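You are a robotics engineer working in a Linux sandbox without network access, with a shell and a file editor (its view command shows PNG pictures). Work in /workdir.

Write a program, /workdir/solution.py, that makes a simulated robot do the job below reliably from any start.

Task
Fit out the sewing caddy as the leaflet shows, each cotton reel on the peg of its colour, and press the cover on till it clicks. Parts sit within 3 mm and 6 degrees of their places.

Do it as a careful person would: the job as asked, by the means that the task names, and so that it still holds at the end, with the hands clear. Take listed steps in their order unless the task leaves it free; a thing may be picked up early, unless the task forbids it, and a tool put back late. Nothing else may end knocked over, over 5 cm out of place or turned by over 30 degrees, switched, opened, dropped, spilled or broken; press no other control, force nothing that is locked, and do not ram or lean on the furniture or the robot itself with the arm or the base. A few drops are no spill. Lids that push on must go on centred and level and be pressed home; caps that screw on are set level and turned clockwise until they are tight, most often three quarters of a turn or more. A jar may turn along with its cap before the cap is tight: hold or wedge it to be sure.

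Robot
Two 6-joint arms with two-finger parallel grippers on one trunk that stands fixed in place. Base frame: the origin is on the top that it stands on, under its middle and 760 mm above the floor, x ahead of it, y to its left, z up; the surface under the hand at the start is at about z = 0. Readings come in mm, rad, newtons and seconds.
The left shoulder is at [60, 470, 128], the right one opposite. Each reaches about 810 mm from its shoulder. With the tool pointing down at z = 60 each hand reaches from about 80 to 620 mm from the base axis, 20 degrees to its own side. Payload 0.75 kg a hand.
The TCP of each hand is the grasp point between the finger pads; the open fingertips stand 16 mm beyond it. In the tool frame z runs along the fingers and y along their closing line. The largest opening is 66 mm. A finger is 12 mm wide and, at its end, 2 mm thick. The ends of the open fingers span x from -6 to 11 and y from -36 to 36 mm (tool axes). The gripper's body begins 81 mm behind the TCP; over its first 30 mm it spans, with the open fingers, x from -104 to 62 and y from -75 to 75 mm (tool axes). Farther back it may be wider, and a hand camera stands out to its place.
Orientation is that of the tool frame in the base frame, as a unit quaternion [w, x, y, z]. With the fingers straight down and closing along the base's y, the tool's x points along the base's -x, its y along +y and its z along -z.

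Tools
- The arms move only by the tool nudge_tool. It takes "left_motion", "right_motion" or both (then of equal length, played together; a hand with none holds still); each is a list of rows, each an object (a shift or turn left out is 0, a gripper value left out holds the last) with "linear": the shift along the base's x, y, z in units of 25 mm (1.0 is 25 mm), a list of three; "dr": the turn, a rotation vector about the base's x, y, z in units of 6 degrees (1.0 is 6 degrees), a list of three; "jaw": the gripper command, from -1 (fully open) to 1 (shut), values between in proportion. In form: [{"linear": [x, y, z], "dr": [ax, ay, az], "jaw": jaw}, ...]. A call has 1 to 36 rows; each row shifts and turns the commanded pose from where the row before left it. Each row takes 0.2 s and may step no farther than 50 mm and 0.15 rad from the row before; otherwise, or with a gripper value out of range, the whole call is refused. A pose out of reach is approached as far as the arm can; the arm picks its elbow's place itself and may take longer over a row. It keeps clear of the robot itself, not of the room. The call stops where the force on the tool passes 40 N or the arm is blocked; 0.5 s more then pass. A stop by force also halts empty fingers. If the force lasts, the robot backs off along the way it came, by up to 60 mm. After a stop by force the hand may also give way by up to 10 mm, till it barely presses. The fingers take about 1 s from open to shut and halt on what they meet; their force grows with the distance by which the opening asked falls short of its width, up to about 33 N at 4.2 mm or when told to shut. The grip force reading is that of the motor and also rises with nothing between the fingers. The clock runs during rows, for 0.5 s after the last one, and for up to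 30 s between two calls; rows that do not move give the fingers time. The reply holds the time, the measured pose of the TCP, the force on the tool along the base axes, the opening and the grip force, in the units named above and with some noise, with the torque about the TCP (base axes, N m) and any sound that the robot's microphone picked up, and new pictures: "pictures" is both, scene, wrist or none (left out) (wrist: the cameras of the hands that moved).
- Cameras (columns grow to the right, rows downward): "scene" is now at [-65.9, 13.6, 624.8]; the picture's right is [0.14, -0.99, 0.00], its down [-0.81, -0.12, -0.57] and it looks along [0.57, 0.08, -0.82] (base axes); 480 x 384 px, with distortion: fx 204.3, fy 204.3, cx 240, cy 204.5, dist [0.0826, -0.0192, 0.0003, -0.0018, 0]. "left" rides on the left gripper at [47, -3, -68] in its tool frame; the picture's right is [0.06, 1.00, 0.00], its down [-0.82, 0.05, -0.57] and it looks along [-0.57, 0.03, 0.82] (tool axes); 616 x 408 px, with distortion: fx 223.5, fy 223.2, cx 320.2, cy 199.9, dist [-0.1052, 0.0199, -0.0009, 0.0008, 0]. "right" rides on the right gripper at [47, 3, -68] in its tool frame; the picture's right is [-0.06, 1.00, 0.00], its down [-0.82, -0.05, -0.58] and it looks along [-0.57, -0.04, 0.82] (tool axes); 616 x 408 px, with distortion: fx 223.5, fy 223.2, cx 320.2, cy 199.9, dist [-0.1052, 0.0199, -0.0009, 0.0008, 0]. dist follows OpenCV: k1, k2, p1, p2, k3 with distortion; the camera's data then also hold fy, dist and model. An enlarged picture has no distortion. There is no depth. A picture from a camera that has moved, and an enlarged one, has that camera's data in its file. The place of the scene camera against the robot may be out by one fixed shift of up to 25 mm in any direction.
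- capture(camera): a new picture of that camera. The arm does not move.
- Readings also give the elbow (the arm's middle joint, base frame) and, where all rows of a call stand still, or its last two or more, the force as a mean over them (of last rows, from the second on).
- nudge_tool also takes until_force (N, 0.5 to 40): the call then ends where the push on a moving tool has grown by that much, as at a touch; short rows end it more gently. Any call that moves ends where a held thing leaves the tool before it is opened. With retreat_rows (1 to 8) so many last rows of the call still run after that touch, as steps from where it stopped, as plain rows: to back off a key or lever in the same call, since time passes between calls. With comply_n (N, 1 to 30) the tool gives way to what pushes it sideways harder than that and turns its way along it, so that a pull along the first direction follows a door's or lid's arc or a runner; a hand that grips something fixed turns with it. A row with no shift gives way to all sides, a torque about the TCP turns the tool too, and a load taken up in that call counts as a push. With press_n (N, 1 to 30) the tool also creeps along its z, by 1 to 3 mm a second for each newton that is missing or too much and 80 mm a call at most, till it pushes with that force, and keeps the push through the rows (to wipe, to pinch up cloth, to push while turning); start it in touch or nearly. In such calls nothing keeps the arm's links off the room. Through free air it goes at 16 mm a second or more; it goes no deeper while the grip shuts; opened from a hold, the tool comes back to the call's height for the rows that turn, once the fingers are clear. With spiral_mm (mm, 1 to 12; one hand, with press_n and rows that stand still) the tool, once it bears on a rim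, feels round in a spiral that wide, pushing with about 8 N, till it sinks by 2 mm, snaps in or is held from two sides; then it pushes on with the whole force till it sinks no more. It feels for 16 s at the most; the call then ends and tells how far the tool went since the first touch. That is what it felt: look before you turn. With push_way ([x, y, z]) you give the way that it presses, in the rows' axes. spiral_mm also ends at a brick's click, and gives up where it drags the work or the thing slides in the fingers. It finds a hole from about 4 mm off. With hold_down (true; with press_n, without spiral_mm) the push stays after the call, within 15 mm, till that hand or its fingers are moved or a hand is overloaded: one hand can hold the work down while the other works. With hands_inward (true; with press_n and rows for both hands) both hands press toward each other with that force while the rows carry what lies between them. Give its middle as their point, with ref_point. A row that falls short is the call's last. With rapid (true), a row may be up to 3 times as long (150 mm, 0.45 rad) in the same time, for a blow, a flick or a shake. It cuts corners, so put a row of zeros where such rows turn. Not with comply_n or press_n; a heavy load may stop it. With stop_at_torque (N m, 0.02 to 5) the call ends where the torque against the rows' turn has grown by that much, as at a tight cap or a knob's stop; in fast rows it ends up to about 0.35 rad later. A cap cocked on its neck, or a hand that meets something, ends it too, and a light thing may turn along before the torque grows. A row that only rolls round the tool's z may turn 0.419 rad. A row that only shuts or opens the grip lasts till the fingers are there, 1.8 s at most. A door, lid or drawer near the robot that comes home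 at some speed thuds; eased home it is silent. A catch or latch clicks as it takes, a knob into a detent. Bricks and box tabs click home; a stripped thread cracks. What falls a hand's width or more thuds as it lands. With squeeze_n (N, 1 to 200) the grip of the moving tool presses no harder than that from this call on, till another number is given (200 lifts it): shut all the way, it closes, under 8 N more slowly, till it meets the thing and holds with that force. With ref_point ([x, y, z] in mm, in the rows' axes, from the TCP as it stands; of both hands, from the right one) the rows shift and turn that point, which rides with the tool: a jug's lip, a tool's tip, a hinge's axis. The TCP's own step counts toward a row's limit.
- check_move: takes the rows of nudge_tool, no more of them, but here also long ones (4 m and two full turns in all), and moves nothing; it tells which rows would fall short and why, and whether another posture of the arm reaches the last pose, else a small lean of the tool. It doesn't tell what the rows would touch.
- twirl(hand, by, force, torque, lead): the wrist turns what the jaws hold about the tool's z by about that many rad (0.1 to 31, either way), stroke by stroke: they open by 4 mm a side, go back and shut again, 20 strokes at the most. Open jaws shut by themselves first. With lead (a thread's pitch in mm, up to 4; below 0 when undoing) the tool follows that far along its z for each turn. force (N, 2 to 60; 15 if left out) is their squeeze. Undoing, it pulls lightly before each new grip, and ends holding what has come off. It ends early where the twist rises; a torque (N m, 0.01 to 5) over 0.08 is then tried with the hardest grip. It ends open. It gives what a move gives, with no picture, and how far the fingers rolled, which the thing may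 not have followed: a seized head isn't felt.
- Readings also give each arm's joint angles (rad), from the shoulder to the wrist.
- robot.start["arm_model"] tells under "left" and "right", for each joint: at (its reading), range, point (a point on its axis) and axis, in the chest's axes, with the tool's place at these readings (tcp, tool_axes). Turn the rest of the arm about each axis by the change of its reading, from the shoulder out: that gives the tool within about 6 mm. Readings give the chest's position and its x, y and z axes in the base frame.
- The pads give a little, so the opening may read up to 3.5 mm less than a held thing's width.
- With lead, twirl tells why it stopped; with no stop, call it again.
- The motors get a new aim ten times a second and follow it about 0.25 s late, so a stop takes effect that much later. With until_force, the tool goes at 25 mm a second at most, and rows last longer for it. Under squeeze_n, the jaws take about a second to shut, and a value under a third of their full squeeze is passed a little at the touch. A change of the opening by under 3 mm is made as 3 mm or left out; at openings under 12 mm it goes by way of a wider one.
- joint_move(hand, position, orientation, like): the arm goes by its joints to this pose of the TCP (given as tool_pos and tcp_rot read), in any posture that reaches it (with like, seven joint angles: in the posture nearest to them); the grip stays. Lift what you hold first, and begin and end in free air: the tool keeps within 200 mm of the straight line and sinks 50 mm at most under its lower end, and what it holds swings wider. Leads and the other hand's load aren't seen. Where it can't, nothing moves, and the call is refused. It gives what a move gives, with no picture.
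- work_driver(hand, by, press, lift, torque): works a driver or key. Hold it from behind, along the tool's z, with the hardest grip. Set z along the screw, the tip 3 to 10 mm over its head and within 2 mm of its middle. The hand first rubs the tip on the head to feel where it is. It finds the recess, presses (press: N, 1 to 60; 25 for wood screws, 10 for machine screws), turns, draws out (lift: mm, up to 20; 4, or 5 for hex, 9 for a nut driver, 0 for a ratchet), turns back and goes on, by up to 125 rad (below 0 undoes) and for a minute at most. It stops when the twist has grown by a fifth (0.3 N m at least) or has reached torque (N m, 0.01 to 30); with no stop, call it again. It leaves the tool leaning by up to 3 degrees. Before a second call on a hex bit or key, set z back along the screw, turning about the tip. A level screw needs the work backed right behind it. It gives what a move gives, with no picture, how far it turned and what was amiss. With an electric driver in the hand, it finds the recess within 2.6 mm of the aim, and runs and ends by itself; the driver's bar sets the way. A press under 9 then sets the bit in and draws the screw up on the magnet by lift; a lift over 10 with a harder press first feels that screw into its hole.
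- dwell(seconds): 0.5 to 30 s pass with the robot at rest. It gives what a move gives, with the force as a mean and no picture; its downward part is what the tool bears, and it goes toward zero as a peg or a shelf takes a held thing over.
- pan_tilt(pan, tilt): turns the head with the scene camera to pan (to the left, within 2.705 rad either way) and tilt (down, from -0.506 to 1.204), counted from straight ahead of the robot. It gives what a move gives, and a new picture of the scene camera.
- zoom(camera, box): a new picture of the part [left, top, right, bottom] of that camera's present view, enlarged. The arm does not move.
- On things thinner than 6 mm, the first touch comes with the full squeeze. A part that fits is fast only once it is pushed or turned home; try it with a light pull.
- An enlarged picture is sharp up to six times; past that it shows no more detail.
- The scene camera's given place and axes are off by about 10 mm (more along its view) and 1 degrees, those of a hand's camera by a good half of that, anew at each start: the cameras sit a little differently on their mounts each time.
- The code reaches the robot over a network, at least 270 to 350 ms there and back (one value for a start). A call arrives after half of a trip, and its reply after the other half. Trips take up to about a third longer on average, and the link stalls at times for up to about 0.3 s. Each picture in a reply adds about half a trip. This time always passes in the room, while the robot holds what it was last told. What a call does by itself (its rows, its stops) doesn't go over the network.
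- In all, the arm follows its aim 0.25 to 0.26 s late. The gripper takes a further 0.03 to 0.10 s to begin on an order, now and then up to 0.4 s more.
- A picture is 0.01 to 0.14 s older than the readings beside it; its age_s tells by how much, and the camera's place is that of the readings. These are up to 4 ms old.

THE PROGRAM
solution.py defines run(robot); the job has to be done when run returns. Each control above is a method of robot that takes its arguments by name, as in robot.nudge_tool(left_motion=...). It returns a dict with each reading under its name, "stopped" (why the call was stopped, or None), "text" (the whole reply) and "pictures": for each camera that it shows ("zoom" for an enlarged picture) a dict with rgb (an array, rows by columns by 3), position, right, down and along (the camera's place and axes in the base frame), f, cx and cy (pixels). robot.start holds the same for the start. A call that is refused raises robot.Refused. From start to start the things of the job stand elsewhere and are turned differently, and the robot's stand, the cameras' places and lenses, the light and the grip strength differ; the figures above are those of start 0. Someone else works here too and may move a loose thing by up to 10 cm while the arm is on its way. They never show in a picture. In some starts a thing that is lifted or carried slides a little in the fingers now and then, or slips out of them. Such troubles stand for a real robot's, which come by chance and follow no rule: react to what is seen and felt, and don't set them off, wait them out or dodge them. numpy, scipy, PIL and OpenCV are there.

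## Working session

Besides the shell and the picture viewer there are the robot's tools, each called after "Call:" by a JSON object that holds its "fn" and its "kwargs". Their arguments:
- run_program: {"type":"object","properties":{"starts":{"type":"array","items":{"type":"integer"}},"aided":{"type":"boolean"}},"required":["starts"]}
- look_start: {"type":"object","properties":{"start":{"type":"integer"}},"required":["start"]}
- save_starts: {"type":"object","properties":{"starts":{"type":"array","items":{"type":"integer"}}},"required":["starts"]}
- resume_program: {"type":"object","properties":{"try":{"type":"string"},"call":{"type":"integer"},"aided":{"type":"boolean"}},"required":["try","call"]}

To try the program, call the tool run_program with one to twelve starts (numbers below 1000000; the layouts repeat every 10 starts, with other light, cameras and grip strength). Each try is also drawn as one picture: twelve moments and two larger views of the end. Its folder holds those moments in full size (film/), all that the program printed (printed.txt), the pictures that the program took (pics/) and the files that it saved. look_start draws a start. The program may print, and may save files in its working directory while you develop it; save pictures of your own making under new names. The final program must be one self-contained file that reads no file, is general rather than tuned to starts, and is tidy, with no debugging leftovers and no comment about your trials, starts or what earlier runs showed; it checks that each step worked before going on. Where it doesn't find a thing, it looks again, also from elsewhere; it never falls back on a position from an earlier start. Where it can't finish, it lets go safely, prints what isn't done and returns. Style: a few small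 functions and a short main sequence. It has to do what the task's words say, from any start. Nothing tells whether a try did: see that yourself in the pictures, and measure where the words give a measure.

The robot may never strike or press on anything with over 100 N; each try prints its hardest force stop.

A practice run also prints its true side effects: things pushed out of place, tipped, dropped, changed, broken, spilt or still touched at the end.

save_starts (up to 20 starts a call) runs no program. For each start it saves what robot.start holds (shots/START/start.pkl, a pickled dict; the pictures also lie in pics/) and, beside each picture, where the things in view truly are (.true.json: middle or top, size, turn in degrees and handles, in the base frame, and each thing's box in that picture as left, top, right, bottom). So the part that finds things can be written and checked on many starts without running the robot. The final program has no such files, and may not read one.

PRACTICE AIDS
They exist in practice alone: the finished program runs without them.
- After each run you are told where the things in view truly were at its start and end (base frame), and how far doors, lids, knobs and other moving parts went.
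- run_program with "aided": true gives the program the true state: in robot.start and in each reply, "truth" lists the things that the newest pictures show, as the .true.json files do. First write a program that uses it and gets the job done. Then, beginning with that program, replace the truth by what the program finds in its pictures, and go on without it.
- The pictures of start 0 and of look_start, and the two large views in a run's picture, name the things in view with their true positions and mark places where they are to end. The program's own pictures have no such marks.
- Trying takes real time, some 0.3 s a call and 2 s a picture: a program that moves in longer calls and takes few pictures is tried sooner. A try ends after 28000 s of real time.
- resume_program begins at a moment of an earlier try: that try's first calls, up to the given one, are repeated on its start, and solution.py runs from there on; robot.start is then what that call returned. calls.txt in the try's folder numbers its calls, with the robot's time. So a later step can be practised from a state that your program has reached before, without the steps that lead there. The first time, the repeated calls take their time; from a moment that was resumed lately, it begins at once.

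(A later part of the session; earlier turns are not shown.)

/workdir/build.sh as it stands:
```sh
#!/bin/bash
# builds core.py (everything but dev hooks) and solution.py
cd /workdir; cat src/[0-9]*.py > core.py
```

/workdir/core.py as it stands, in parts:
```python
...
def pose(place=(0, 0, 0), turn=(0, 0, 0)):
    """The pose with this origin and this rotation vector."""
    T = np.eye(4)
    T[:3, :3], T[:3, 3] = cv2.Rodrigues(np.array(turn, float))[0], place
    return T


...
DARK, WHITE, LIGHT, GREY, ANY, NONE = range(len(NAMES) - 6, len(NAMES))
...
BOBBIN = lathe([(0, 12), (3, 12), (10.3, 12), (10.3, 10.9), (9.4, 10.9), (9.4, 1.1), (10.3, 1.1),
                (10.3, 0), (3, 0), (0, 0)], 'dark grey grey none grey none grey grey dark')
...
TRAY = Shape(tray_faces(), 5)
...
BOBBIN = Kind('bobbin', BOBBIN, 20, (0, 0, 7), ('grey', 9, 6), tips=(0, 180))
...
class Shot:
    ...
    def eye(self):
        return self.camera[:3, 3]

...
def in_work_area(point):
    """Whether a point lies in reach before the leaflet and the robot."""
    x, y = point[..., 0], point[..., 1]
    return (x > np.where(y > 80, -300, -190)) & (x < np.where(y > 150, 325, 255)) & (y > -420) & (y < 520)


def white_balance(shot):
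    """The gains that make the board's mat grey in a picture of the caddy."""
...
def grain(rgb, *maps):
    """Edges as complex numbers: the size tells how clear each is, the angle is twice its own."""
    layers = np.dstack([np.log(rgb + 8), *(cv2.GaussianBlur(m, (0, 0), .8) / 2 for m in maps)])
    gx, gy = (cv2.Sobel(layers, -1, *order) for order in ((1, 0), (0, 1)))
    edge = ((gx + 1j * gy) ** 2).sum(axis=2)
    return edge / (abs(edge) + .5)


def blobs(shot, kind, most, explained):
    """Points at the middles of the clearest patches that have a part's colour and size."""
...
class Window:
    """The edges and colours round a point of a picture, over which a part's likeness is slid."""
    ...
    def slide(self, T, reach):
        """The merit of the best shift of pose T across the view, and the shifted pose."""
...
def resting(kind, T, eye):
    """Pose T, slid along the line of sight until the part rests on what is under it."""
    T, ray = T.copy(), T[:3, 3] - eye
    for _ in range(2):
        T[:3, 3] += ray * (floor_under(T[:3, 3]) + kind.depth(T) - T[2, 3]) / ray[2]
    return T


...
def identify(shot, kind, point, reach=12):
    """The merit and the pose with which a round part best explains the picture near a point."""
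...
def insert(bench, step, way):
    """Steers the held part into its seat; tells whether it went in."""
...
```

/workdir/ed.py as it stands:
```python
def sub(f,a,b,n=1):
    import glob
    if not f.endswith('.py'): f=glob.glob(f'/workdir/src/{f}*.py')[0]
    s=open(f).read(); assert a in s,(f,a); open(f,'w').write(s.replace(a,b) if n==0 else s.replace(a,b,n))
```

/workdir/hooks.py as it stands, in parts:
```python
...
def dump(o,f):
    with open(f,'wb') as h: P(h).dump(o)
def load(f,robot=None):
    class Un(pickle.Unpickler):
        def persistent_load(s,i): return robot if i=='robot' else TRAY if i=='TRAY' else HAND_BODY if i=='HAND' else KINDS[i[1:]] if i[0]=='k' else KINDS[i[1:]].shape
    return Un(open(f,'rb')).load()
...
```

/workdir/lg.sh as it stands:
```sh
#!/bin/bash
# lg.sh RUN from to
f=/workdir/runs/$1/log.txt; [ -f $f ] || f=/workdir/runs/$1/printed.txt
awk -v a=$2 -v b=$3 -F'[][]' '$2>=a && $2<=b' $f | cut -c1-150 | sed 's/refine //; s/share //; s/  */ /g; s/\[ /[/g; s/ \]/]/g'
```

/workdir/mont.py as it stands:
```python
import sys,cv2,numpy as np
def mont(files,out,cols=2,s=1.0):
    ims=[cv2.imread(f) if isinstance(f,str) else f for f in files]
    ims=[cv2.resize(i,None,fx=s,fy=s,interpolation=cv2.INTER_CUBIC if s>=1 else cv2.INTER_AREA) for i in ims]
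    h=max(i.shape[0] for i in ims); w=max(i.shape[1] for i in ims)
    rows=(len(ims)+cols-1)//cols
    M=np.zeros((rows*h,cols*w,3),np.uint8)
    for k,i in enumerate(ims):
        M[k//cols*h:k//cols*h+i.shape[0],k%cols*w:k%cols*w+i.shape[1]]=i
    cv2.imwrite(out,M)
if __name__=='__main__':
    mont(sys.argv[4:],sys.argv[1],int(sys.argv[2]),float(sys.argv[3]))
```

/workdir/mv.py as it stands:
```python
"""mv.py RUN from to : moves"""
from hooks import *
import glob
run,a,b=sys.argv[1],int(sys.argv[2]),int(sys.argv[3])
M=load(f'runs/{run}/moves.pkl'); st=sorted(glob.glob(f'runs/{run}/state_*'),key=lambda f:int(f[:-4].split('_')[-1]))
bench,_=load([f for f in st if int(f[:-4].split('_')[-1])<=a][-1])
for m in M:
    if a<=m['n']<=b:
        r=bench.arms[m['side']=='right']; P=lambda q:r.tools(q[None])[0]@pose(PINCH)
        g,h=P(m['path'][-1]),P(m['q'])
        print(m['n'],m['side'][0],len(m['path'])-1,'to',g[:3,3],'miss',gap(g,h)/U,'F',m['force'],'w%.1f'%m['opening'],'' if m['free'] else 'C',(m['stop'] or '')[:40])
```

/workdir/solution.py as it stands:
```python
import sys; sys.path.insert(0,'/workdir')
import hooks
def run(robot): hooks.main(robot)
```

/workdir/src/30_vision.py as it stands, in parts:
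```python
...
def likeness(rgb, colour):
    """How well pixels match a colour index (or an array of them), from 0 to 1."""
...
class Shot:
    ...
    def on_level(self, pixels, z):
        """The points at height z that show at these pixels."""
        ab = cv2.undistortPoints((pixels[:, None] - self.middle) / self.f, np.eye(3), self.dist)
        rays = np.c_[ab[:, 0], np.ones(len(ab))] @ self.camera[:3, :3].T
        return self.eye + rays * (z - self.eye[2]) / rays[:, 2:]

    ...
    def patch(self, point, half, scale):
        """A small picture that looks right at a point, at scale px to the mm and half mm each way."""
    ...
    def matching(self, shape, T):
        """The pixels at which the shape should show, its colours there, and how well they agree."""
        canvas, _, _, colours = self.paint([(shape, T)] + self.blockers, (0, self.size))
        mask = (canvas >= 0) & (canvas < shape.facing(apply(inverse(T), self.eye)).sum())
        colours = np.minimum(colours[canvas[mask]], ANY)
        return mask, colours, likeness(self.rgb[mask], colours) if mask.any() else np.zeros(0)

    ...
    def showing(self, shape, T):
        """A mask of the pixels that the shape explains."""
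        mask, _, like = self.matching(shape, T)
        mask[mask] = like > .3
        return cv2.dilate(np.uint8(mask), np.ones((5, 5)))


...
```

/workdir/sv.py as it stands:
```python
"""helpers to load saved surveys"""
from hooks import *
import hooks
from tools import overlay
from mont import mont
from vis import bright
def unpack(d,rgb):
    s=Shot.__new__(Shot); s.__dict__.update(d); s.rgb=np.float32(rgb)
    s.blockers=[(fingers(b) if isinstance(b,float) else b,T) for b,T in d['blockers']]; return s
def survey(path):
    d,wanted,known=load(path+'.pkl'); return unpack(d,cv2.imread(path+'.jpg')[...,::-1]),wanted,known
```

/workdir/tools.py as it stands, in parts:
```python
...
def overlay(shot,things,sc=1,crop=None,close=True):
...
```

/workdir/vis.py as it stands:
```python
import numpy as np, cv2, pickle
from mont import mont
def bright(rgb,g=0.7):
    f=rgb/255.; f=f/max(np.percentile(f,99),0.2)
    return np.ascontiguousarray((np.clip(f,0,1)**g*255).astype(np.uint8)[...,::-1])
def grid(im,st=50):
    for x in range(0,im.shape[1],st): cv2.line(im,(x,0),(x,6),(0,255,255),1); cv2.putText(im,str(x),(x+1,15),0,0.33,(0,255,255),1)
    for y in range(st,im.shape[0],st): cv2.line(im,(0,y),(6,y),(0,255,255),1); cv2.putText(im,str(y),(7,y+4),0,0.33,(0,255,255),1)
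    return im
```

View /workdir/v/a.png

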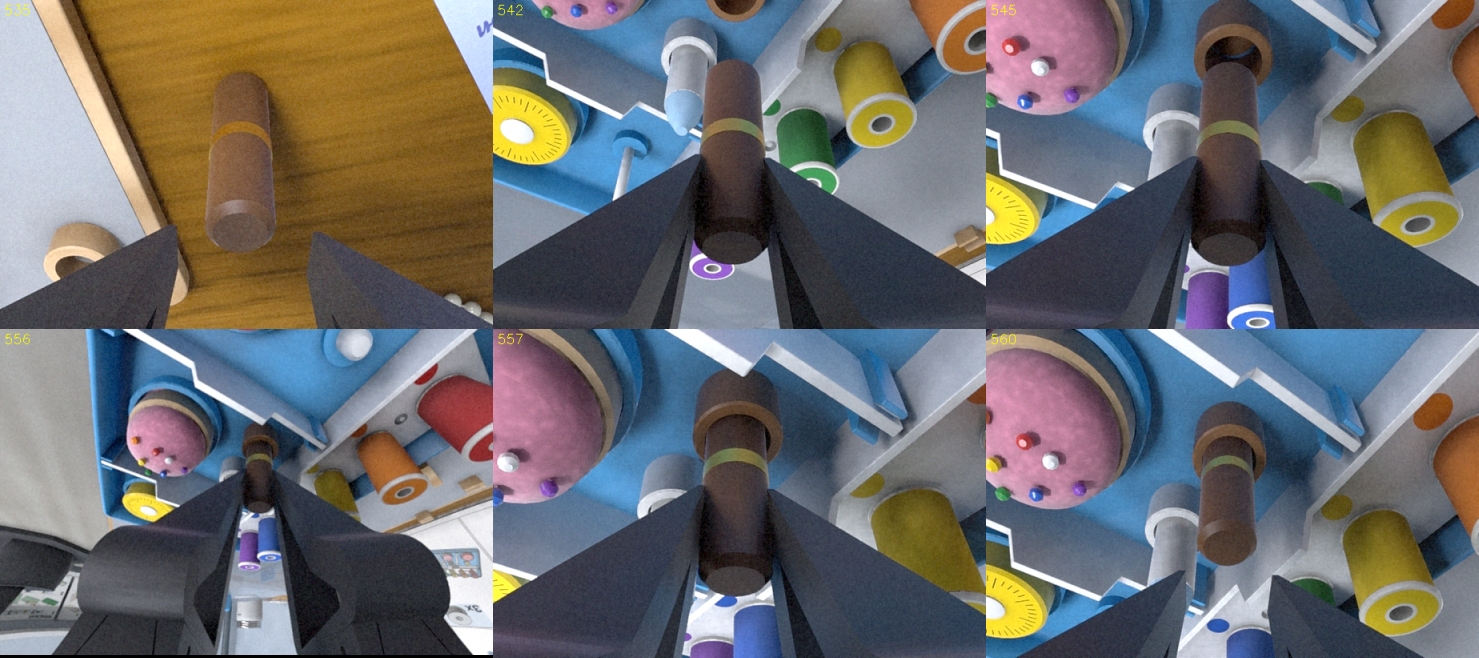

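```bash
cd /workdir; export OMP_NUM_THREADS=1 OPENBLAS_NUM_THREADS=1; ./lg.sh 026_start39 508 625 | grep -v settled; echo; ./lg.sh 026_start37 612 680;  python3 mv.py 026_start37 612 690; tail -12 runs/026_start37/calls.txt
```

```text
[508] needle case [-0.8 0.6 0.4 0.4 -0. -0.] 0.80 n 82 at [-0.8 17.6 41.4] axis [-0. -0.4] agree 0.67 confirm<let_go
[508] == step 15 thimble t=800
[508] plan l0.5 -60/0>-60/0 at [-67.6 236.4 19.9] tilt 0
[510] thimble [0.1 -0.4 -1.2 0. 0.1 -0.] 0.78 n 50 at [-67.6 236.7 18.8] axis [0.1 -0.] agree 0.86 sight<approach
[510] plan l0.5 -60/-0>-60/0 at [-67.6 236.7 18.8] tilt 0
[512] thimble [0.2 0.5 0.3 -0.2 -0.1 0.] 0.90 n 60 at [-67.4 237.2 19.1] axis [0. 0.2] agree 0.90 confirm<pick
[516] grip 0.0 -> 16.6 F20 moved [-0.1 -0. 0.1]
[520] thimble [-0.5 0.5 0.1 -0.2 0.7 -0.1] 0.85 n 97 at [-0.7 84.4 96.3] axis [0.5 -0.] agree 0.83 in_hand<look_at_seat
[523] thimble [-0.2 0.2 0.4 0.3 0. -0.4] 0.82 n 92 at [0.5 84.9 50.2] axis [0.2 -0.6] agree 0.52 in_hand<look_at_seat
[527] entered [-0.4 -0.7 0.5] F [-0.7 2.4 0.6]
[530] thimble [-0.2 0.3 0.9 -0.2 0.1 -0.] 0.85 n 100 at [2.3 83.7 29.4] axis [-0.1 0.1] agree 0.43 in_hand<look_at_seat
[531] grip 22.0 -> 21.5 F0 moved [1.1 -1.2 -0.2]
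[533] thimble [0.5 -0.1 0.5 2.7 0.4 0.] 0.31 n 22 at [2.5 84.9 30.5] axis [0.4 -2.7] agree 0.45 confirm<let_go
[533] RETRY the thimble did not stay where it was put
[561] survey missing [] found [('cover', 69, -257, 50, 0), ('bobbin', -110, 246, 8, 32), ('bobbin', -16, 212, 14, 0), ('bobbin', -1, 335, 9, 31), ('
[561] == step 15 thimble t=847
[561] plan l4.4 -0/-0>-60/0 at [8.8 84.9 20.1] tilt 0
[563] thimble [-1.1 0.4 -0.7 0.1 0. -0.] 0.41 n 13 at [6.7 83.8 19.5] axis [0. -0.1] agree 0.58 sight<approach
[563] plan l4.8 -15/-0>-60/0 at [6.7 83.8 19.5] tilt 0
[565] thimble [0.4 -1.6 0.9 0.3 0.3 0.] 0.50 n 20 at [7.1 82.2 20.4] axis [0.3 -0.3] agree 0.77 confirm<pick
[567] grip 0.0 -> 21.5 F20 moved [0.4 0.8 0.2]
[568] grip 29.0 -> 29.2 F0 moved [-0. -0.1 0.1]
[568] RETRY the thimble could not be gripped
[596] survey missing [] found [('cover', 69, -257, 50, 0), ('bobbin', -110, 246, 8, 33), ('bobbin', -16, 212, 14, 0), ('bobbin', -1, 335, 9, 31), ('
[596] == step 15 thimble t=888
[596] plan l4.4 180/15>-60/15 at [8.8 84.6 20.1] tilt 0
[598] thimble [2.6 0.4 2.9 -0. 0. 0.] 0.50 n 24 at [-4.6 83.5 23.3] axis [0. 0.] agree 0.68 sight<approach
[598] plan l0.9 15/-0>-60/0 at [-4.6 83.5 23.3] tilt 0
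[600] thimble [-0.6 1.5 0.4 -6.1 3.3 -0.9] 0.67 n 31 at [6.9 85. 23.1] axis [-10.1 -4.1] agree 0.63 sight<approach
[600] plan l1.9 7/11>-60/0 at [6.9 85. 23.1] tilt 11
[602] thimble [-1.7 -0.6 3.8 -0.7 -0. -0.1] 0.50 n 29 at [5.2 84.4 26.9] axis [-10.2 -3.3] agree 0.65 confirm<pick
[604] grip 0.0 -> 16.6 F19 moved [1.2 0.1 -0.]
[608] thimble [-1.5 2.4 2.5 8. 5.4 0.3] 0.82 n 103 at [-0.3 86.7 99.] axis [5.4 -7.9] agree 0.83 in_hand<look_at_seat
[611] thimble [-0.1 0.3 0.2 0.5 -0.1 -0.2] 0.81 n 105 at [2.6 84.1 49.6] axis [-0.2 -0.4] agree 0.58 in_hand<look_at_seat
[616] entered [0.2 -0. 1.7] F [-0.5 1.3 -0.3]
[619] thimble [-0.1 0. 0.2 1.2 0.7 -0.1] 0.85 n 110 at [2.4 83.6 29.1] axis [0.5 -1.] agree 0.44 in_hand<look_at_seat
[620] grip 22.0 -> 21.5 F0 moved [0.5 -0.5 -0.2]
[622] thimble [-0.3 -1.1 -0.5 -0.1 -0.3 -0.] 0.90 n 63 at [1.7 83.9 29.5] axis [-0.3 0.1] agree 0.45 confirm<let_go
[622] == step 16 bobbin t=954
[622] plan l1.2 -6/53>-30/20 at [-109.6 245.6 8.3] tilt 33
[624] bobbin [1.1 -0.1 -0.4 -0.6 -3.8 -0.4] 0.79 n 123 at [-109.3 246. 9.2] axis [-33. -0.1] agree 1.00 sight<approach
[624] plan l1.0 -168/-14>-30/20 at [-109.3 246. 9.2] tilt 35

[612] bobbin [0.7 -0.8 -1.5 -0.2 -0.2 0.] 0.71 n 101 at [2.7 -85.8 35.5] axis [-0.2 0.2] agree 0.95 confirm<let_go
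[612] == step 18 bobbin t=925
[612] plan linf 164/30>180/-60 at [-223.6 490.2 10.4] tilt 90
[612] plan linf 164/90>164/90 at [-223.6 490.2 10.4] tilt 90
[612] RETRY the bobbin cannot be gripped
[651] survey missing [] found [('cover', 69, -257, 50, 0), ('bobbin', -189, -390, 13, 68)]
[651] == step 18 bobbin t=944
[651] plan r9.1 -133/55>150/-55 at [-189.2 -390.4 12.5] tilt 112
[654] bobbin [0.2 -0.4 0.5 2.6 2.2 1.4] 0.35 n 38 at [-202.8 -415.5 8.9] axis [-12.6 -17.7] agree 0.98 sight<approach
[654] plan rinf 55/-38>180/-60 at [-202.8 -415.5 8.9] tilt 22
[654] plan linf 55/-38>55/-38 at [-202.8 -415.5 8.9] tilt 22
[654] RETRY the bobbin cannot be gripped
613 l 3 to [  0.6 -84.5 116. ] miss [ 0.2  0.1 -5.4  0.3  0.  -0.1] F [4.9, -13.3, 1.7] w25.1 C 
615 l 27 to [  3.8 536.4 283.2] miss [-3.7  0.1  3.3  0.1 -0.2 -0.1] F [-3.3, 0.2, -4.0] w25.1  
666 998.2 s nudge_tool
667 999.2 s joint_move
668 1000.1 s joint_move
669 1001.1 s joint_move
670 1002.1 s nudge_tool
671 1003.1 s joint_move
672 1004.1 s nudge_tool
673 1005.0 s joint_move
674 1006.0 s nudge_tool
675 1007.0 s joint_move
676 1008.0 s nudge_tool
677 1009.0 s joint_move
```

```bash
cd /workdir; export OMP_NUM_THREADS=1 OPENBLAS_NUM_THREADS=1; ls runs/026_start37/ | grep survey; grep survey runs/026_start37/log.txt | head -1 | cut -c1-900; grep survey runs/026_start33/log.txt | head -1 | cut -c1-900;  ./lg.sh 026_start33 185 200; ./lg.sh 026_start33 305 308; ./lg.sh 026_start33 493 495; python3 mv.py 026_start33 186 196; cat > t42.py <<'EOF'
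from sv import *
ims=[]
for p,pts in (('runs/026_start37/survey_0651',[(-81,332,10),(-223,490,10),(-189,-390,10)]),('runs/026_start33/survey_0527',[(-110,234,10),(-69,406,10),(200,250,10)])):
    sh,w,known=survey(p)
    for q in pts: ims.append(bright(sh.patch(np.array(q,float),110,1.8).rgb))
mont(ims,'v/a.png',3,1)
EOF
python3 t42.py
```

```text
survey_0063.jpg
survey_0063.pkl
survey_0651.jpg
survey_0651.pkl
[63]   survey missing [] found [('reel rack', 146, 0, 36, 0), ('cover', 69, -257, 50, 0), ('long divider', 199, 0, 27, 0), ('short divider', 229, -75, 27, 0), ('short divider', 229, 75, 27, 0), ('tape measure', -66, 177, 16, 0), ('chalk pencil', 225, 216, 38, 0), ('needle wheel', -154, 168, 7, 0), ('bobbin', -2, 177, 15, 0), ('needle case', 211, 342, 27, 0), ('bobbin', -2, 237, 14, 0), ('purple reel', 148, 260, 27, 0), ('blue reel', 96, 375, 18, 0), ('thimble', -68, 236, 20, 0), ('red reel', 132, 178, 27, 0), ('yellow reel', 62, 177, 31, 2), ('green reel', 275, 288, 12, 89), ('orange reel', 199, 160, 28, 0), ('pin cushion', 65, 237, 25, 0), ('bobbin', -224, 490, 10, 90)]
[58]   survey missing [] found [('reel rack', 146, 0, 34, 0), ('cover', 69, -257, 50, 0), ('long divider', 198, 0, 26, 0), ('short divider', 227, -74, 27, 0), ('short divider', 248, -73, 27, 0), ('needle wheel', -184, 166, 8, 0), ('tape measure', -66, 178, 16, 0), ('blue reel', -69, 407, 19, 0), ('bobbin', -2, 177, 14, 0), ('thimble', -37, 225, 20, 0), ('bobbin', -110, 235, 8, 32), ('purple reel', 129, 237, 30, 1), ('green reel', 160, 303, 29, 0), ('needle case', 224, 318, 37, 0), ('bobbin', 71, 414, 6, 0), ('red reel', 131, 177, 28, 0), ('yellow reel', 60, 177, 32, 3), ('pin cushion', 64, 237, 24, 0), ('orange reel', 275, 218, 12, 88), ('chalk pencil', -146, 470, 7, 91)]
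[185] green reel [0.2 -0.5 -0.7 0.2 -0.2 -0.] 0.77 n 178 at [64.5 -21. 40.4] axis [-0.2 -0.2] agree 0.92 confirm<let_go
[185] == step 5 blue reel t=317
[185] plan l0.9 105/35>-90/35 at [-68.7 406.9 19.1] tilt 0
[187] blue reel [0.3 -1. 0.6 -0.4 0. -0.] 0.87 n 221 at [-69.7 407.2 18.7] axis [0. 0.4] agree 0.92 sight<approach
[187] plan l1.1 105/40>-90/40 at [-69.7 407.2 18.7] tilt 0
[189] blue reel [0.5 -0.6 0.7 -0.2 -0.1 0.] 0.85 n 220 at [-69.3 406.6 19.4] axis [-0. 0.6] agree 0.94 confirm<pick
[193] settled in 3 [-4.9 9.7 37.6] yaw -0.1 FAILED
[193] RETRY the hand does not get round the blue reel
[305] short divider [0.4 0.4 0.9 -0.1 0.7 -0.1] 0.98 n 55 at [-30.6 42.9 31.4] axis [0.7 0.1] agree 0.98 confirm<let_go
[305] == step 8 short divider t=509
[305] plan l7.9 -90/10>-0/10 at [247.9 75.2 26.8] tilt 6
[308] short divider [17.1 -1.7 0. -0.4 -0.7 0.6] 0.56 n 61 at [265. 73.5 26.8] axis [-0.7 0.4] agree 0.78 confirm<sight
[308] plan linf 90/-60>180/-60 at [265. 73.5 26.8] tilt 1
[308] plan linf 90/-60>90/-60 at [265. 73.5 26.8] tilt 1
[308] RETRY the short divider cannot be gripped
[493] tape measure [-0.8 -0.7 1.9 -0.4 0.5 0.] 0.88 n 178 at [-50.8 -85.7 29.4] axis [0.5 0.4] agree 0.86 confirm<let_go
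[493] == step 13 chalk pencil t=809
[493] plan linf -154/33>-0/-60 at [-143.9 471.5 7.5] tilt 93
[493] plan linf -154/87>-154/87 at [-143.9 471.5 7.5] tilt 93
[493] RETRY the chalk pencil cannot be gripped
186 l 30 to [-57.9 366.7  84.3] miss [ 1.5 -0.6 -1.7 -0.4 -0.  -0.4] F [0.0, -1.5, -0.8] w37.5  
188 l 4 to [-69.7 407.3  49.7] miss [-1.3  3.   4.7  0.2  0.6 -0.1] F [0.1, -2.0, 1.5] w37.5  
190 l 3 to [-69.3 406.6  25.4] miss [-1.9  3.8 28.6  0.3  0.7 -0. ] F [0.0, -0.8, 2.9] w37.5  
191 l 4 to [-69.3 406.6  25.4] miss [-2.   4.  28.5  0.3  0.7 -0. ] F [-0.2, -1.1, 2.1] w37.5  
192 l 4 to [-69.3 406.6  25.4] miss [-2.   4.1 28.5  0.3  0.7 -0. ] F [0.1, -0.3, 1.8] w37.5  
193 l 2 to [-69.3 406.6  25.4] miss [-4.9  9.7 37.6  1.2  0.3 -0.1] F [1.3, -1.6, -5.8] w37.2  the arm fell short
194 l 3 to [-74.1 416.4  98. ] miss [-0.9  6.6 39.5  1.   0.4 -0.4] F [0.0, -1.9, 0.6] w37.5 C 
196 l 20 to [ 44.8 536.4 284.4] miss [  6.2   2.9 -18.   -0.2   1.7   0.2] F [0.8, -0.3, 0.0] w37.5  
```

View /workdir/v/a.png

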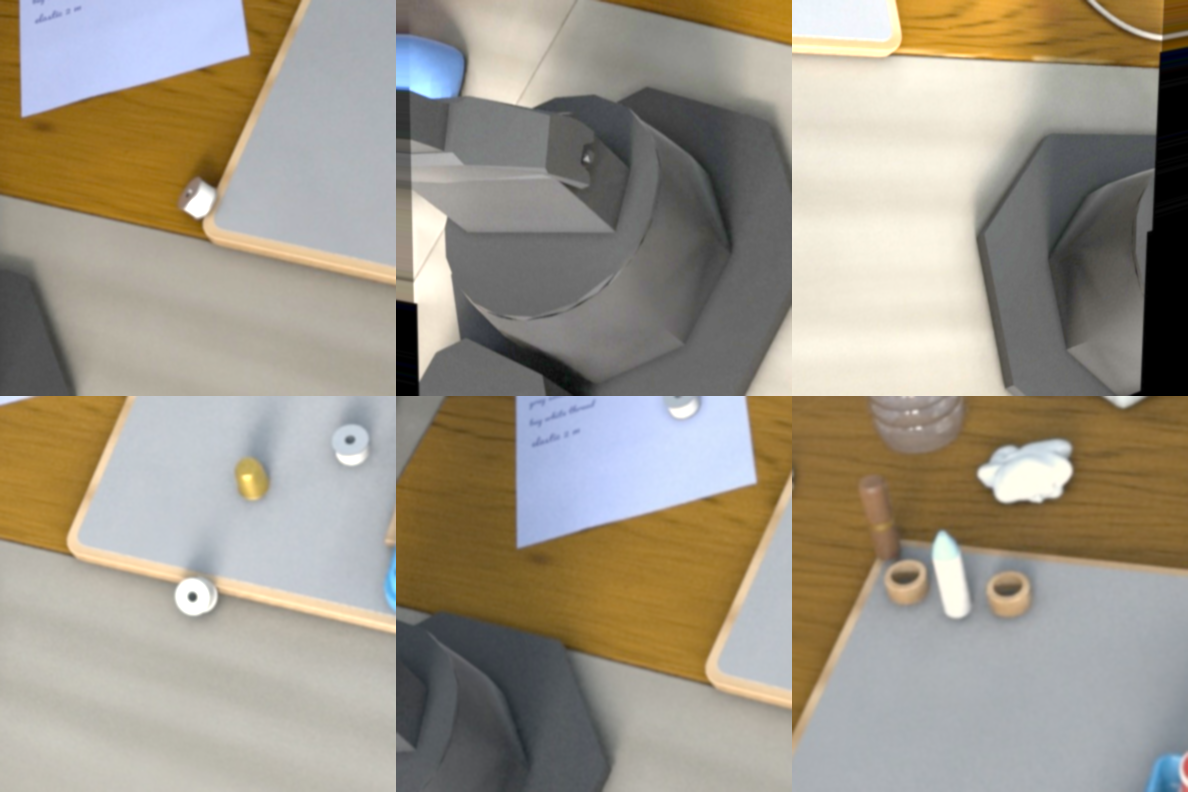

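```bash
cd /workdir; export OMP_NUM_THREADS=1 OPENBLAS_NUM_THREADS=1; cat t15.py | head -30; cat > dt.py <<'EOF'
"""detector test on first surveys"""
from sv import *
import glob,re
def mosaics():
    out={}
    for k,sh in enumerate(pickle.load(open('v/mos.pkl','rb'))):
        out[20+k]=sh
    return out
EOF
python3 - <<'EOF'
import pickle,sys
sys.path.insert(0,'/workdir')
import core
L=pickle.load(open('/workdir/v/mos.pkl','rb')); print(type(L),len(L)); x=L[0] if isinstance(L,list) else next(iter(L.values())); print(type(x), x.__dict__.keys() if hasattr(x,'__dict__') else x)
EOF
```

```text
from tools import *
L=pickle.load(open('v/mos.pkl','rb'))
KINDS=[*REELS.values(),WHEEL,CUSHION,TAPE,PENCIL,NEEDLES,THIMBLE,BOBBIN]
def truth(k):
    th=json.load(open(glob.glob(f'shots/{k}/**/*scene*.true.json',recursive=True)[0]))['things']; O=np.array(th[0]['centre'])*[1,1,0]-[145.8,0,0]
    return [(t['name'].replace('cotton ','').replace('white ','').replace('brass ',''),np.array(t['centre'])-O,t['tilt']) for t in th]
def crop(sh,kind,T,r=40,sc=3):
    u=sh.project(T[:3,3]); s=Shot({'rgb':np.zeros((2,2,3)),'f':1,'cx':0,'cy':0},sh.camera); a=np.maximum(np.round(u).astype(int)-r,0)
    s.rgb=sh.rgb[a[1]:a[1]+2*r,a[0]:a[0]+2*r]; s.size=np.array(s.rgb.shape[1::-1]); s.f=sh.f; s.middle=sh.middle-a; s.dist=sh.dist
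    return overlay(s,[(kind.shape,T)],sc)
if __name__=='__main__':
    k=int(sys.argv[1]); sh=L[k]; a=[];b=[]
    for kind in (REELS['red'],REELS['orange'],REELS['blue'],WHEEL,TAPE,CUSHION):
        p=[p for n,p,t in truth(k) if n==kind.name][0]
        a.append(crop(sh,kind,pose(p),50)); b.append(crop(sh,kind,detect(sh,kind)[0][1],50))
    mont(a+b,'v/a.png',6,1)
<class 'list'> 10
<class 'core.Shot'> dict_keys(['rgb', 'size', 'f', 'middle', 'dist', 'camera', 'blockers'])
```

```bash
cd /workdir; export OMP_NUM_THREADS=1 OPENBLAS_NUM_THREADS=1; cat > dt.py <<'EOF'
"""detector test on first surveys"""
from sv import *
import glob,re,time,core
WANT=[s.kind for s in LEAFLET]
def mosaics(which=None):
    for k,sh in enumerate(pickle.load(open('v/mos.pkl','rb'))):
        if which is None or 20+k in which:
            sh.gains=np.ones(3); sh.rgb*=np.float32(white_balance(sh)); yield 20+k,sh
    seen=set()
    for run in sorted(glob.glob('runs/0[2-9]*')):
        n=int(run.split('start')[1]); f=sorted(glob.glob(run+'/survey_00*.pkl'))
        if f and n>=30 and n not in seen and (which is None or n in which): seen.add(n); yield n,survey(f[0][:-4])[0]
def detect(sh): return RAW['recognise'](sh,WANT,[(TRAY,np.eye(4))])[0]
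if __name__=='__main__':
    R={}
    for n,sh in mosaics(): R[n]=[(k.name,T) for k,T in detect(sh)]
    pickle.dump(R,open('v/det.pkl','wb'))
    for l in range(10):
        for n in R:
            if n%10==l: print(n,' '.join('%s(%.0f,%.0f,%.0f)'%(k[:3]+k[-1],*T[:2,3],np.degrees(np.arccos(T[2,2]))) for k,T in sorted(R[n],key=lambda p:(p[0],p[1][0,3])) if k in('bobbin','chalk pencil','needle case','thimble')),len(R[n]))
EOF
time python3 dt.py
```

```text
20 bobn(-79,395,2) bobn(-6,213,0) bobn(-1,177,0) chal(250,322,0) neee(189,264,0) thie(-68,236,0) 20
30 bobn(-77,396,0) bobn(-6,213,0) bobn(-1,177,0) chal(250,322,0) neee(187,263,0) thie(-68,237,0) 20
21 bobn(-151,207,0) bobn(-24,227,0) bobn(-2,177,0) chal(200,239,0) neee(225,368,89) thie(-66,251,0) 20
31 bobn(-152,206,0) bobn(-24,227,0) bobn(-2,177,0) chal(199,238,0) neee(224,367,88) thie(-66,251,0) 20
22 bobn(-109,260,49) bobn(-56,390,0) bobn(-6,228,0) chal(204,334,0) neee(239,339,0) thie(-68,237,0) 20
32 bobn(-109,260,50) bobn(-56,390,0) bobn(-6,228,0) chal(203,334,0) neee(239,338,0) thie(-68,236,0) 20
23 bobn(-110,235,32) bobn(-2,177,0) bobn(69,412,2) chal(189,265,0) neee(226,319,0) thie(-37,226,0) 20
33 bobn(-110,235,33) bobn(-2,177,0) bobn(71,414,0) chal(-146,471,91) neee(224,318,0) thie(-37,225,0) 20
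24 bobn(-67,341,0) bobn(-7,248,0) bobn(-2,177,0) chal(176,228,0) neee(252,250,0) thie(-2,214,0) 20
34 bobn(-67,341,0) bobn(-8,248,0) bobn(-2,177,0) chal(176,229,0) neee(252,250,0) thie(-2,214,0) 20
25 bobn(-116,184,0) bobn(-101,408,0) bobn(-2,177,0) chal(198,262,0) neee(209,354,91) thie(-87,253,0) 20
26 bobn(-231,191,0) bobn(-119,250,92) bobn(-8,224,0) chal(246,249,0) neee(236,292,0) thie(-68,236,0) 20
36 bobn(-231,191,0) bobn(-119,250,93) bobn(-8,224,0) chal(245,248,0) neee(235,292,0) thie(-68,236,0) 20
27 bobn(-2,237,0) bobn(-2,177,0) bobn(112,-101,44) chal(225,216,0) neee(210,341,0) thie(-68,237,0) 20
37 bobn(-223,491,90) bobn(-2,177,0) bobn(-2,237,0) chal(225,216,0) neee(210,341,0) thie(-68,236,0) 20
28 bobn(-52,225,0) bobn(-1,177,0) bobn(96,372,0) chal(200,238,0) neee(159,361,1) thie(-117,171,0) 20
38 bobn(-52,225,0) bobn(-1,177,0) bobn(96,372,0) chal(205,240,13) neee(158,360,2) thie(-117,171,0) 20
29 bobn(-110,245,39) bobn(-16,212,0) bobn(-0,335,32) chal(224,339,0) neee(229,292,0) thie(-68,237,0) 20
39 bobn(-109,246,35) bobn(-16,212,0) bobn(-2,333,33) chal(224,339,0) neee(230,293,0) thie(-68,237,0) 20
real	5m14.532s
user	5m5.804s
sys	0m9.485s
```

```bash
cd /workdir; export OMP_NUM_THREADS=1 OPENBLAS_NUM_THREADS=1; cat > t43.py <<'EOF'
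from dt import *
from collections import defaultdict
R=pickle.load(open('v/det.pkl','rb')); D=defaultdict(list); ims=[]
fix={33:('chalk pencil',pose((189,265,38)))}
for n,sh in mosaics():
    for name,T in R[n]:
        if n in fix and fix[n][0]==name: T=fix[n][1]
        if name=='bobbin' and n%10==7 and abs(T[0,3])>10: continue
        kind=KINDS[name]
        if not kind.round: continue
        mask,cols,like=sh.matching(kind.shape,T); hsv=cv2.cvtColor(sh.rgb[mask][None],cv2.COLOR_RGB2HSV)[0]
        for c in np.unique(cols):
            if c<ANY and c!=DARK and (cols==c).sum()>25:
                h=hsv[cols==c]; h0=RANGES[c][0]; D[name.split()[-1],NAMES[c]].append((n,np.median((h[:,0]-h0+180)%360-180+h0),np.median(h[:,1]),like[cols==c].mean()))
        if name=='chalk pencil' or name=='thimble': ims.append(bright(sh.patch(T[:3,3],30,1.6).rgb))
    if n%10==7: ims.append(bright(sh.patch(np.array([-81,332,11.]),30,1.6).rgb))
for k,v in sorted(D.items()):
    v=np.array(v); print(k,COLOURS[k[1]],'hue %.0f..%.0f..%.0f'%tuple(np.percentile(v[:,1],(0,50,100))),'sat %.2f..%.2f..%.2f'%tuple(np.percentile(v[:,2],(0,50,100))),'like min %.2f(%d) med %.2f'%(v[:,3].min(),v[v[:,3].argmin(),0],np.median(v[:,3])))
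mont(ims,'v/a.png',14,1)
EOF
python3 t43.py
```

```text
('bobbin', 'grey') (0, 999, -1, 0.27) hue -155..-145..69 sat 0.03..0.10..0.15 like min 0.73(39) med 1.00
('case', 'brown') (24, 6.5, 0.36, 0.78) hue 25..26..28 sat 0.57..0.63..0.69 like min 0.71(34) med 0.80
('case', 'gold') (39, 8, 0.5, 0.9) hue 32..35..39 sat 0.65..0.74..0.82 like min 0.61(38) med 0.88
('cushion', 'pink') (337, 11, 0.26, 0.58) hue 340..343..344 sat 0.38..0.41..0.42 like min 0.67(33) med 0.73
('cushion', 'wood') (33, 8, 0.28, 0.58) hue 31..31..32 sat 0.37..0.41..0.43 like min 0.72(38) med 0.79
('measure', 'white') (0, 999, -1, 0.24) hue -164..50..86 sat 0.01..0.04..0.11 like min 0.76(32) med 0.82
('measure', 'yellow') (51, 6, 0.62, 2) hue 49..49..54 sat 0.79..0.87..0.89 like min 0.85(33) med 0.92
('pencil', 'sky') (207, 12, 0.2, 0.55) hue 151..206..208 sat 0.14..0.33..0.38 like min 0.04(33) med 0.87
('pencil', 'white') (0, 999, -1, 0.24) hue -139..31..60 sat 0.01..0.03..0.10 like min 0.70(39) med 0.96
('reel', 'blue') (223, 8, 0.52, 2) hue 223..224..225 sat 0.68..0.71..0.74 like min 0.79(24) med 0.87
('reel', 'green') (131, 18, 0.38, 2) hue 127..129..131 sat 0.53..0.59..0.61 like min 0.79(24) med 0.83
('reel', 'orange') (24, 7, 0.64, 2) hue 23..23..24 sat 0.77..0.80..0.83 like min 0.80(33) med 0.85
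('reel', 'purple') (269, 14, 0.4, 2) hue 269..272..272 sat 0.54..0.59..0.61 like min 0.81(24) med 0.87
('reel', 'red') (1, 9, 0.56, 2) hue 0..1..1 sat 0.67..0.72..0.74 like min 0.77(33) med 0.84
('reel', 'white') (0, 999, -1, 0.24) hue -137..23..115 sat 0.04..0.15..0.38 like min 0.09(38) med 0.74
('reel', 'yellow') (51, 6, 0.62, 2) hue 46..48..50 sat 0.74..0.78..0.81 like min 0.53(25) med 0.79
('thimble', 'brass') (45, 6, 0.48, 0.86) hue 41..42..44 sat 0.63..0.69..0.72 like min 0.63(25) med 0.76
('wheel', 'red') (1, 9, 0.56, 2) hue -3..2..3 sat 0.69..0.77..0.82 like min 0.74(36) med 0.85
('wheel', 'rose') (0, 10, 0.16, 0.66) hue 0..1..2 sat 0.49..0.54..0.57 like min 0.93(37) med 0.96
```

View /workdir/v/a.png

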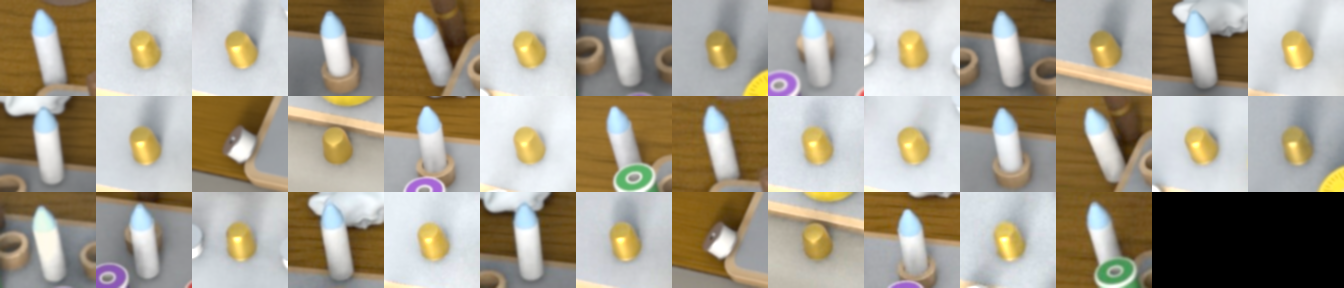

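```bash
cd /workdir; export OMP_NUM_THREADS=1 OPENBLAS_NUM_THREADS=1; cat > t44.py <<'EOF'
from dt import *
R=pickle.load(open('v/det.pkl','rb'))
def truthb(n):
    t=[T[:3,3] for k,T in R[20+n%10] if k=='bobbin']
    if n%10==7: t=[p for p in t if abs(p[0])<10]+[np.array([-81,332,11.])]
    return t
def evaluate(kind,which=None,show=False):
    lo=[];hi=[]
    for n,sh in mosaics(which):
        ex=sh.showing(TRAY,np.eye(4))
        for k,T in R[n]:
            if k!='bobbin': ex|=sh.showing(KINDS[k].shape,T)
        C=[identify(sh,kind,p) for p in blobs(sh,kind,30,ex)]; tb=truthb(n)
        C=[(m,T) for m,T in C if (sh.showing(kind.shape,T)&ex).sum()<.5*sh.showing(kind.shape,T).sum()]
        tr=[max([m for m,T in C if np.linalg.norm(T[:2,3]-p[:2])<8],default=0) for p in tb]
        fa=sorted([(round(m,2),*T[:2,3].round().astype(int).tolist()) for m,T in C if all(np.linalg.norm(T[:2,3]-p[:2])>18 for p in tb)],reverse=True)[:3]
        print(n,np.round(tr,2).tolist(),[(float(a),b,c) for a,b,c in fa],flush=True)
if __name__=='__main__': evaluate(BOBBIN,[20,22,26,27,29,33,36,37,39])
EOF
time python3 t44.py
```

```text
20 [0.800000011920929, 0.5400000214576721, 0.5400000214576721] [(0.35, 112, 102), (0.35, 112, -17), (0.34, 112, 100)]
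22 [0.82, 0.6, 0.58] [(0.33, -115, 494), (0.28, -210, 302), (0.27, -191, 302)]
26 [0.7200000286102295, 0.6700000166893005, 0.6600000262260437] [(0.4, 263, 22), (0.33, 112, 41), (0.32, 112, 10)]
27 [0.68, 0.6, 0.0] [(0.33, 112, -101), (0.3, 112, -54), (0.29, 322, 261)]
29 [0.69, 0.46, 0.4] [(0.2800000011920929, 268, 151), (0.28, -226, 352), (0.28, -240, 352)]
33 [0.66, 0.72, 0.53] [(0.4000000059604645, 188, 265), (0.36000001430511475, 200, 273), (0.27000001072883606, -171, 488)]
36 [0.7300000190734863, 0.6200000047683716, 0.5899999737739563] [(0.36, 112, -25), (0.31, 260, 2), (0.31, 112, 102)]
37 [0.75, 0.71, 0.0] [(0.32, 111, 103), (0.3199999928474426, -223, 491), (0.29, 111, -2)]
39 [0.71, 0.66, 0.33] [(0.32, 111, -6), (0.31, 111, 62), (0.31, 111, -103)]
real	0m36.308s
user	0m34.729s
sys	0m1.430s
```

```bash
cd /workdir; export OMP_NUM_THREADS=1 OPENBLAS_NUM_THREADS=1; cat > e.py <<'EOF'
from ed import sub
sub('30','''        self.rgb = cv2.GaussianBlur(np.float32(picture['rgb'] * gains), (0, 0), .7)
''','''        rgb = np.float32(picture['rgb'])
        burnt = np.clip((rgb - 240) / 15, 0, 1)
        self.rgb = cv2.GaussianBlur(np.float32(rgb * (gains + burnt * (max(gains) - gains))), (0, 0), .7)
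''')
EOF
python3 e.py; ./build.sh; cat > t45.py <<'EOF'
from t44 import *
def spots(shot,kind,most,explained):
    radius=10*shot.f[0]/np.linalg.norm(shot.on_level(shot.size[None]/2,0)-shot.eye)
    g=grain(shot.rgb)*(1-explained); small=lambda m:cv2.resize(np.float32(m),None,fx=1/3,fy=1/3,interpolation=cv2.INTER_AREA); r=radius/3
    b=lambda m,k:cv2.GaussianBlur(small(m),(0,0),k*r)
    iso=b(abs(g),.7)-np.hypot(b(g.real,.7),b(g.imag,.7))
    grey=b(likeness(shot.rgb,GREY)*(1-explained),.5)
    resp=iso*np.minimum(grey*3,1)
    peaks=(resp==cv2.dilate(resp,np.ones((int(r)+3,)*2)))&(resp>.02)
    px=np.argwhere(peaks)[np.argsort(-resp[peaks])][:,::-1]*3.+1; v=np.sort(resp[peaks])[::-1]
    p=shot.on_level(px,15); k=in_work_area(p); return p[k],v[k]
if __name__=='__main__':
  for n,sh in mosaics([20,22,23,26,27,29,33,36,37,39]):
    ex=sh.showing(TRAY,np.eye(4))
    for k,T in R[n]:
        if k!='bobbin': ex|=sh.showing(KINDS[k].shape,T)
    p,v=spots(sh,BOBBIN,0,ex); q=blobs(sh,BOBBIN,200,ex)
    rank=lambda p,t:(np.flatnonzero(np.linalg.norm(p[:,:2]-t[:2],axis=1)<14).tolist()+[-1])[0]
    print(n,len(p),[(rank(p,t),round(float(v[rank(p,t)]),2)) for t in truthb(n)],[rank(q,t) for t in truthb(n)],v[[10,20,30]].round(2).tolist())
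EOF
python3 t45.py
```

```text
20 134 [(2, 0.46), (13, 0.26), (18, 0.23)] [0, 3, 2] [0.3400000035762787, 0.1899999976158142, 0.15000000596046448]
22 145 [(3, 0.46), (4, 0.42), (13, 0.32)] [0, -1, 1] [0.3700000047683716, 0.27000001072883606, 0.18000000715255737]
23 105 [(4, 0.43), (8, 0.37), (13, 0.33)] [-1, 4, -1] [0.3499999940395355, 0.25999999046325684, 0.17000000178813934]
26 82 [(9, 0.26), (10, 0.26), (2, 0.39)] [9, 3, 0] [0.25999999046325684, 0.1599999964237213, 0.10999999940395355]
27 81 [(10, 0.3), (9, 0.32), (2, 0.45)] [5, 1, 0] [0.30000001192092896, 0.14000000059604645, 0.10999999940395355]
29 81 [(6, 0.37), (18, 0.23), (2, 0.42)] [-1, 3, 2] [0.28999999165534973, 0.18000000715255737, 0.10999999940395355]
33 115 [(3, 0.44), (10, 0.33), (15, 0.31)] [-1, 7, -1] [0.33000001311302185, 0.27000001072883606, 0.17000000178813934]
36 135 [(14, 0.29), (13, 0.3), (6, 0.44)] [9, 2, 0] [0.36000001430511475, 0.23000000417232513, 0.14000000059604645]
37 96 [(15, 0.28), (12, 0.31), (2, 0.5)] [6, 4, 0] [0.33000001311302185, 0.20999999344348907, 0.15000000596046448]
39 154 [(7, 0.46), (14, 0.37), (1, 0.6)] [-1, 0, 3] [0.41999998688697815, 0.25, 0.20999999344348907]
```

```bash
cd /workdir; export OMP_NUM_THREADS=1 OPENBLAS_NUM_THREADS=1; cat > t46.py <<'EOF'
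from t45 import *
import json
th=json.load(open(glob.glob('shots/27/**/*scene*.true.json',recursive=True)[0]))['things']; print([t for t in th if 'bobbin' in t['name']])
ims=[]
for n,sh in mosaics([27,37,39]):
    p=np.array([-81,332,11.]) if n!=39 else truthb(39)[2]
    w=Window(sh,BOBBIN,p,12)
    r=sorted([w.slide(resting(BOBBIN,pose(p)@T,sh.eye),12) for T in TILTS],key=first,reverse=True)
    m,T=identify(sh,BOBBIN,p); print(n,m,T[:3,3],T[:3,2],[(round(float(m),2),*T[:3,2].round(1).tolist()) for m,T in r[:4]])
    pa=sh.patch(p,30,1.6)
    ims+=[overlay(pa,[],4),overlay(pa,[(BOBBIN.shape,T)],4),overlay(pa,[(BOBBIN.shape,r[0][1])],4)]
mont(ims,'v/a.png',3,.8)
EOF
python3 t46.py
```

```text
Traceback (most recent call last):
  File "/workdir/t46.py", line 3, in <module>
    th=json.load(open(glob.glob('shots/27/**/*scene*.true.json',recursive=True)[0]))['things']; print([t for t in th if 'bobbin' in t['name']])
                      ~~~~~~~~~~~~~~~~~~~~~~~~~~~~~~~~~~~~~~~~~~~~~~~~~~~~~~~~~^^^
IndexError: list index out of range
```

View /workdir/v/a.png

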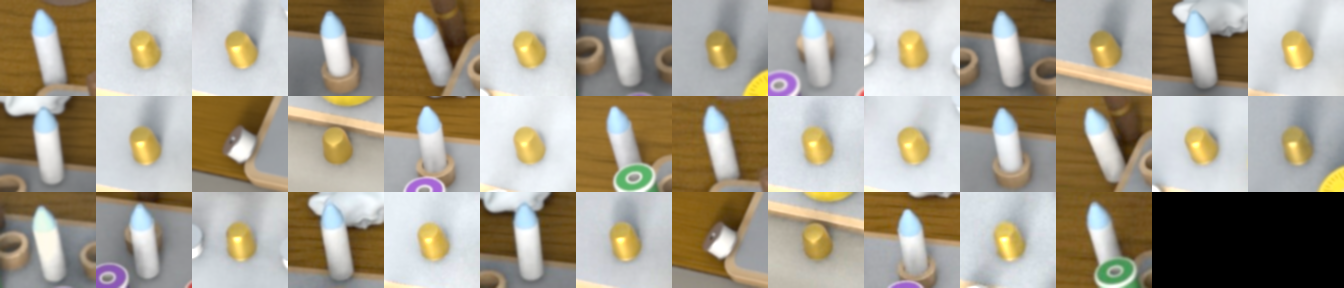

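```bash
cd /workdir; export OMP_NUM_THREADS=1 OPENBLAS_NUM_THREADS=1; sed -i 's#shots/27/#shots/7/#; s#print(\[t for t in th if .bobbin. in t\[.name.\]\])#print([(t["centre"],t["tilt"]) for t in th if "bobbin" in t["name"]])#' t46.py; python3 t46.py && echo ok
```

```text
[([231.0, 347.0, 11.0], 40), ([310.0, 252.0, 15.0], 0)]
27 0.2657564906421673 [-81.8 331.6  11.4] [0.  0.7 0.7] [(0.44, 0.0, 0.9, 0.4), (0.38, 0.0, 0.7, 0.7), (0.36, 0.3, 0.8, 0.4), (0.32, -0.3, -0.6, 0.7)]
37 0.29870947857124885 [-83.3 327.   11.5] [0.2 0.9 0.5] [(0.44, 0.0, 0.9, 0.4), (0.37, 0.3, 0.8, 0.4), (0.34, 0.0, 0.7, 0.7), (0.29, -0.3, -0.6, 0.7)]
39 0.33853557386631516 [ -0.1 334.7   8.9] [0.  0.5 0.8] [(0.35, 0.3, 0.6, 0.7), (0.35, 0.0, 0.7, 0.7), (0.34, 0.0, 0.3, 0.9), (0.33, -0.2, 0.2, 0.9)]
ok
```

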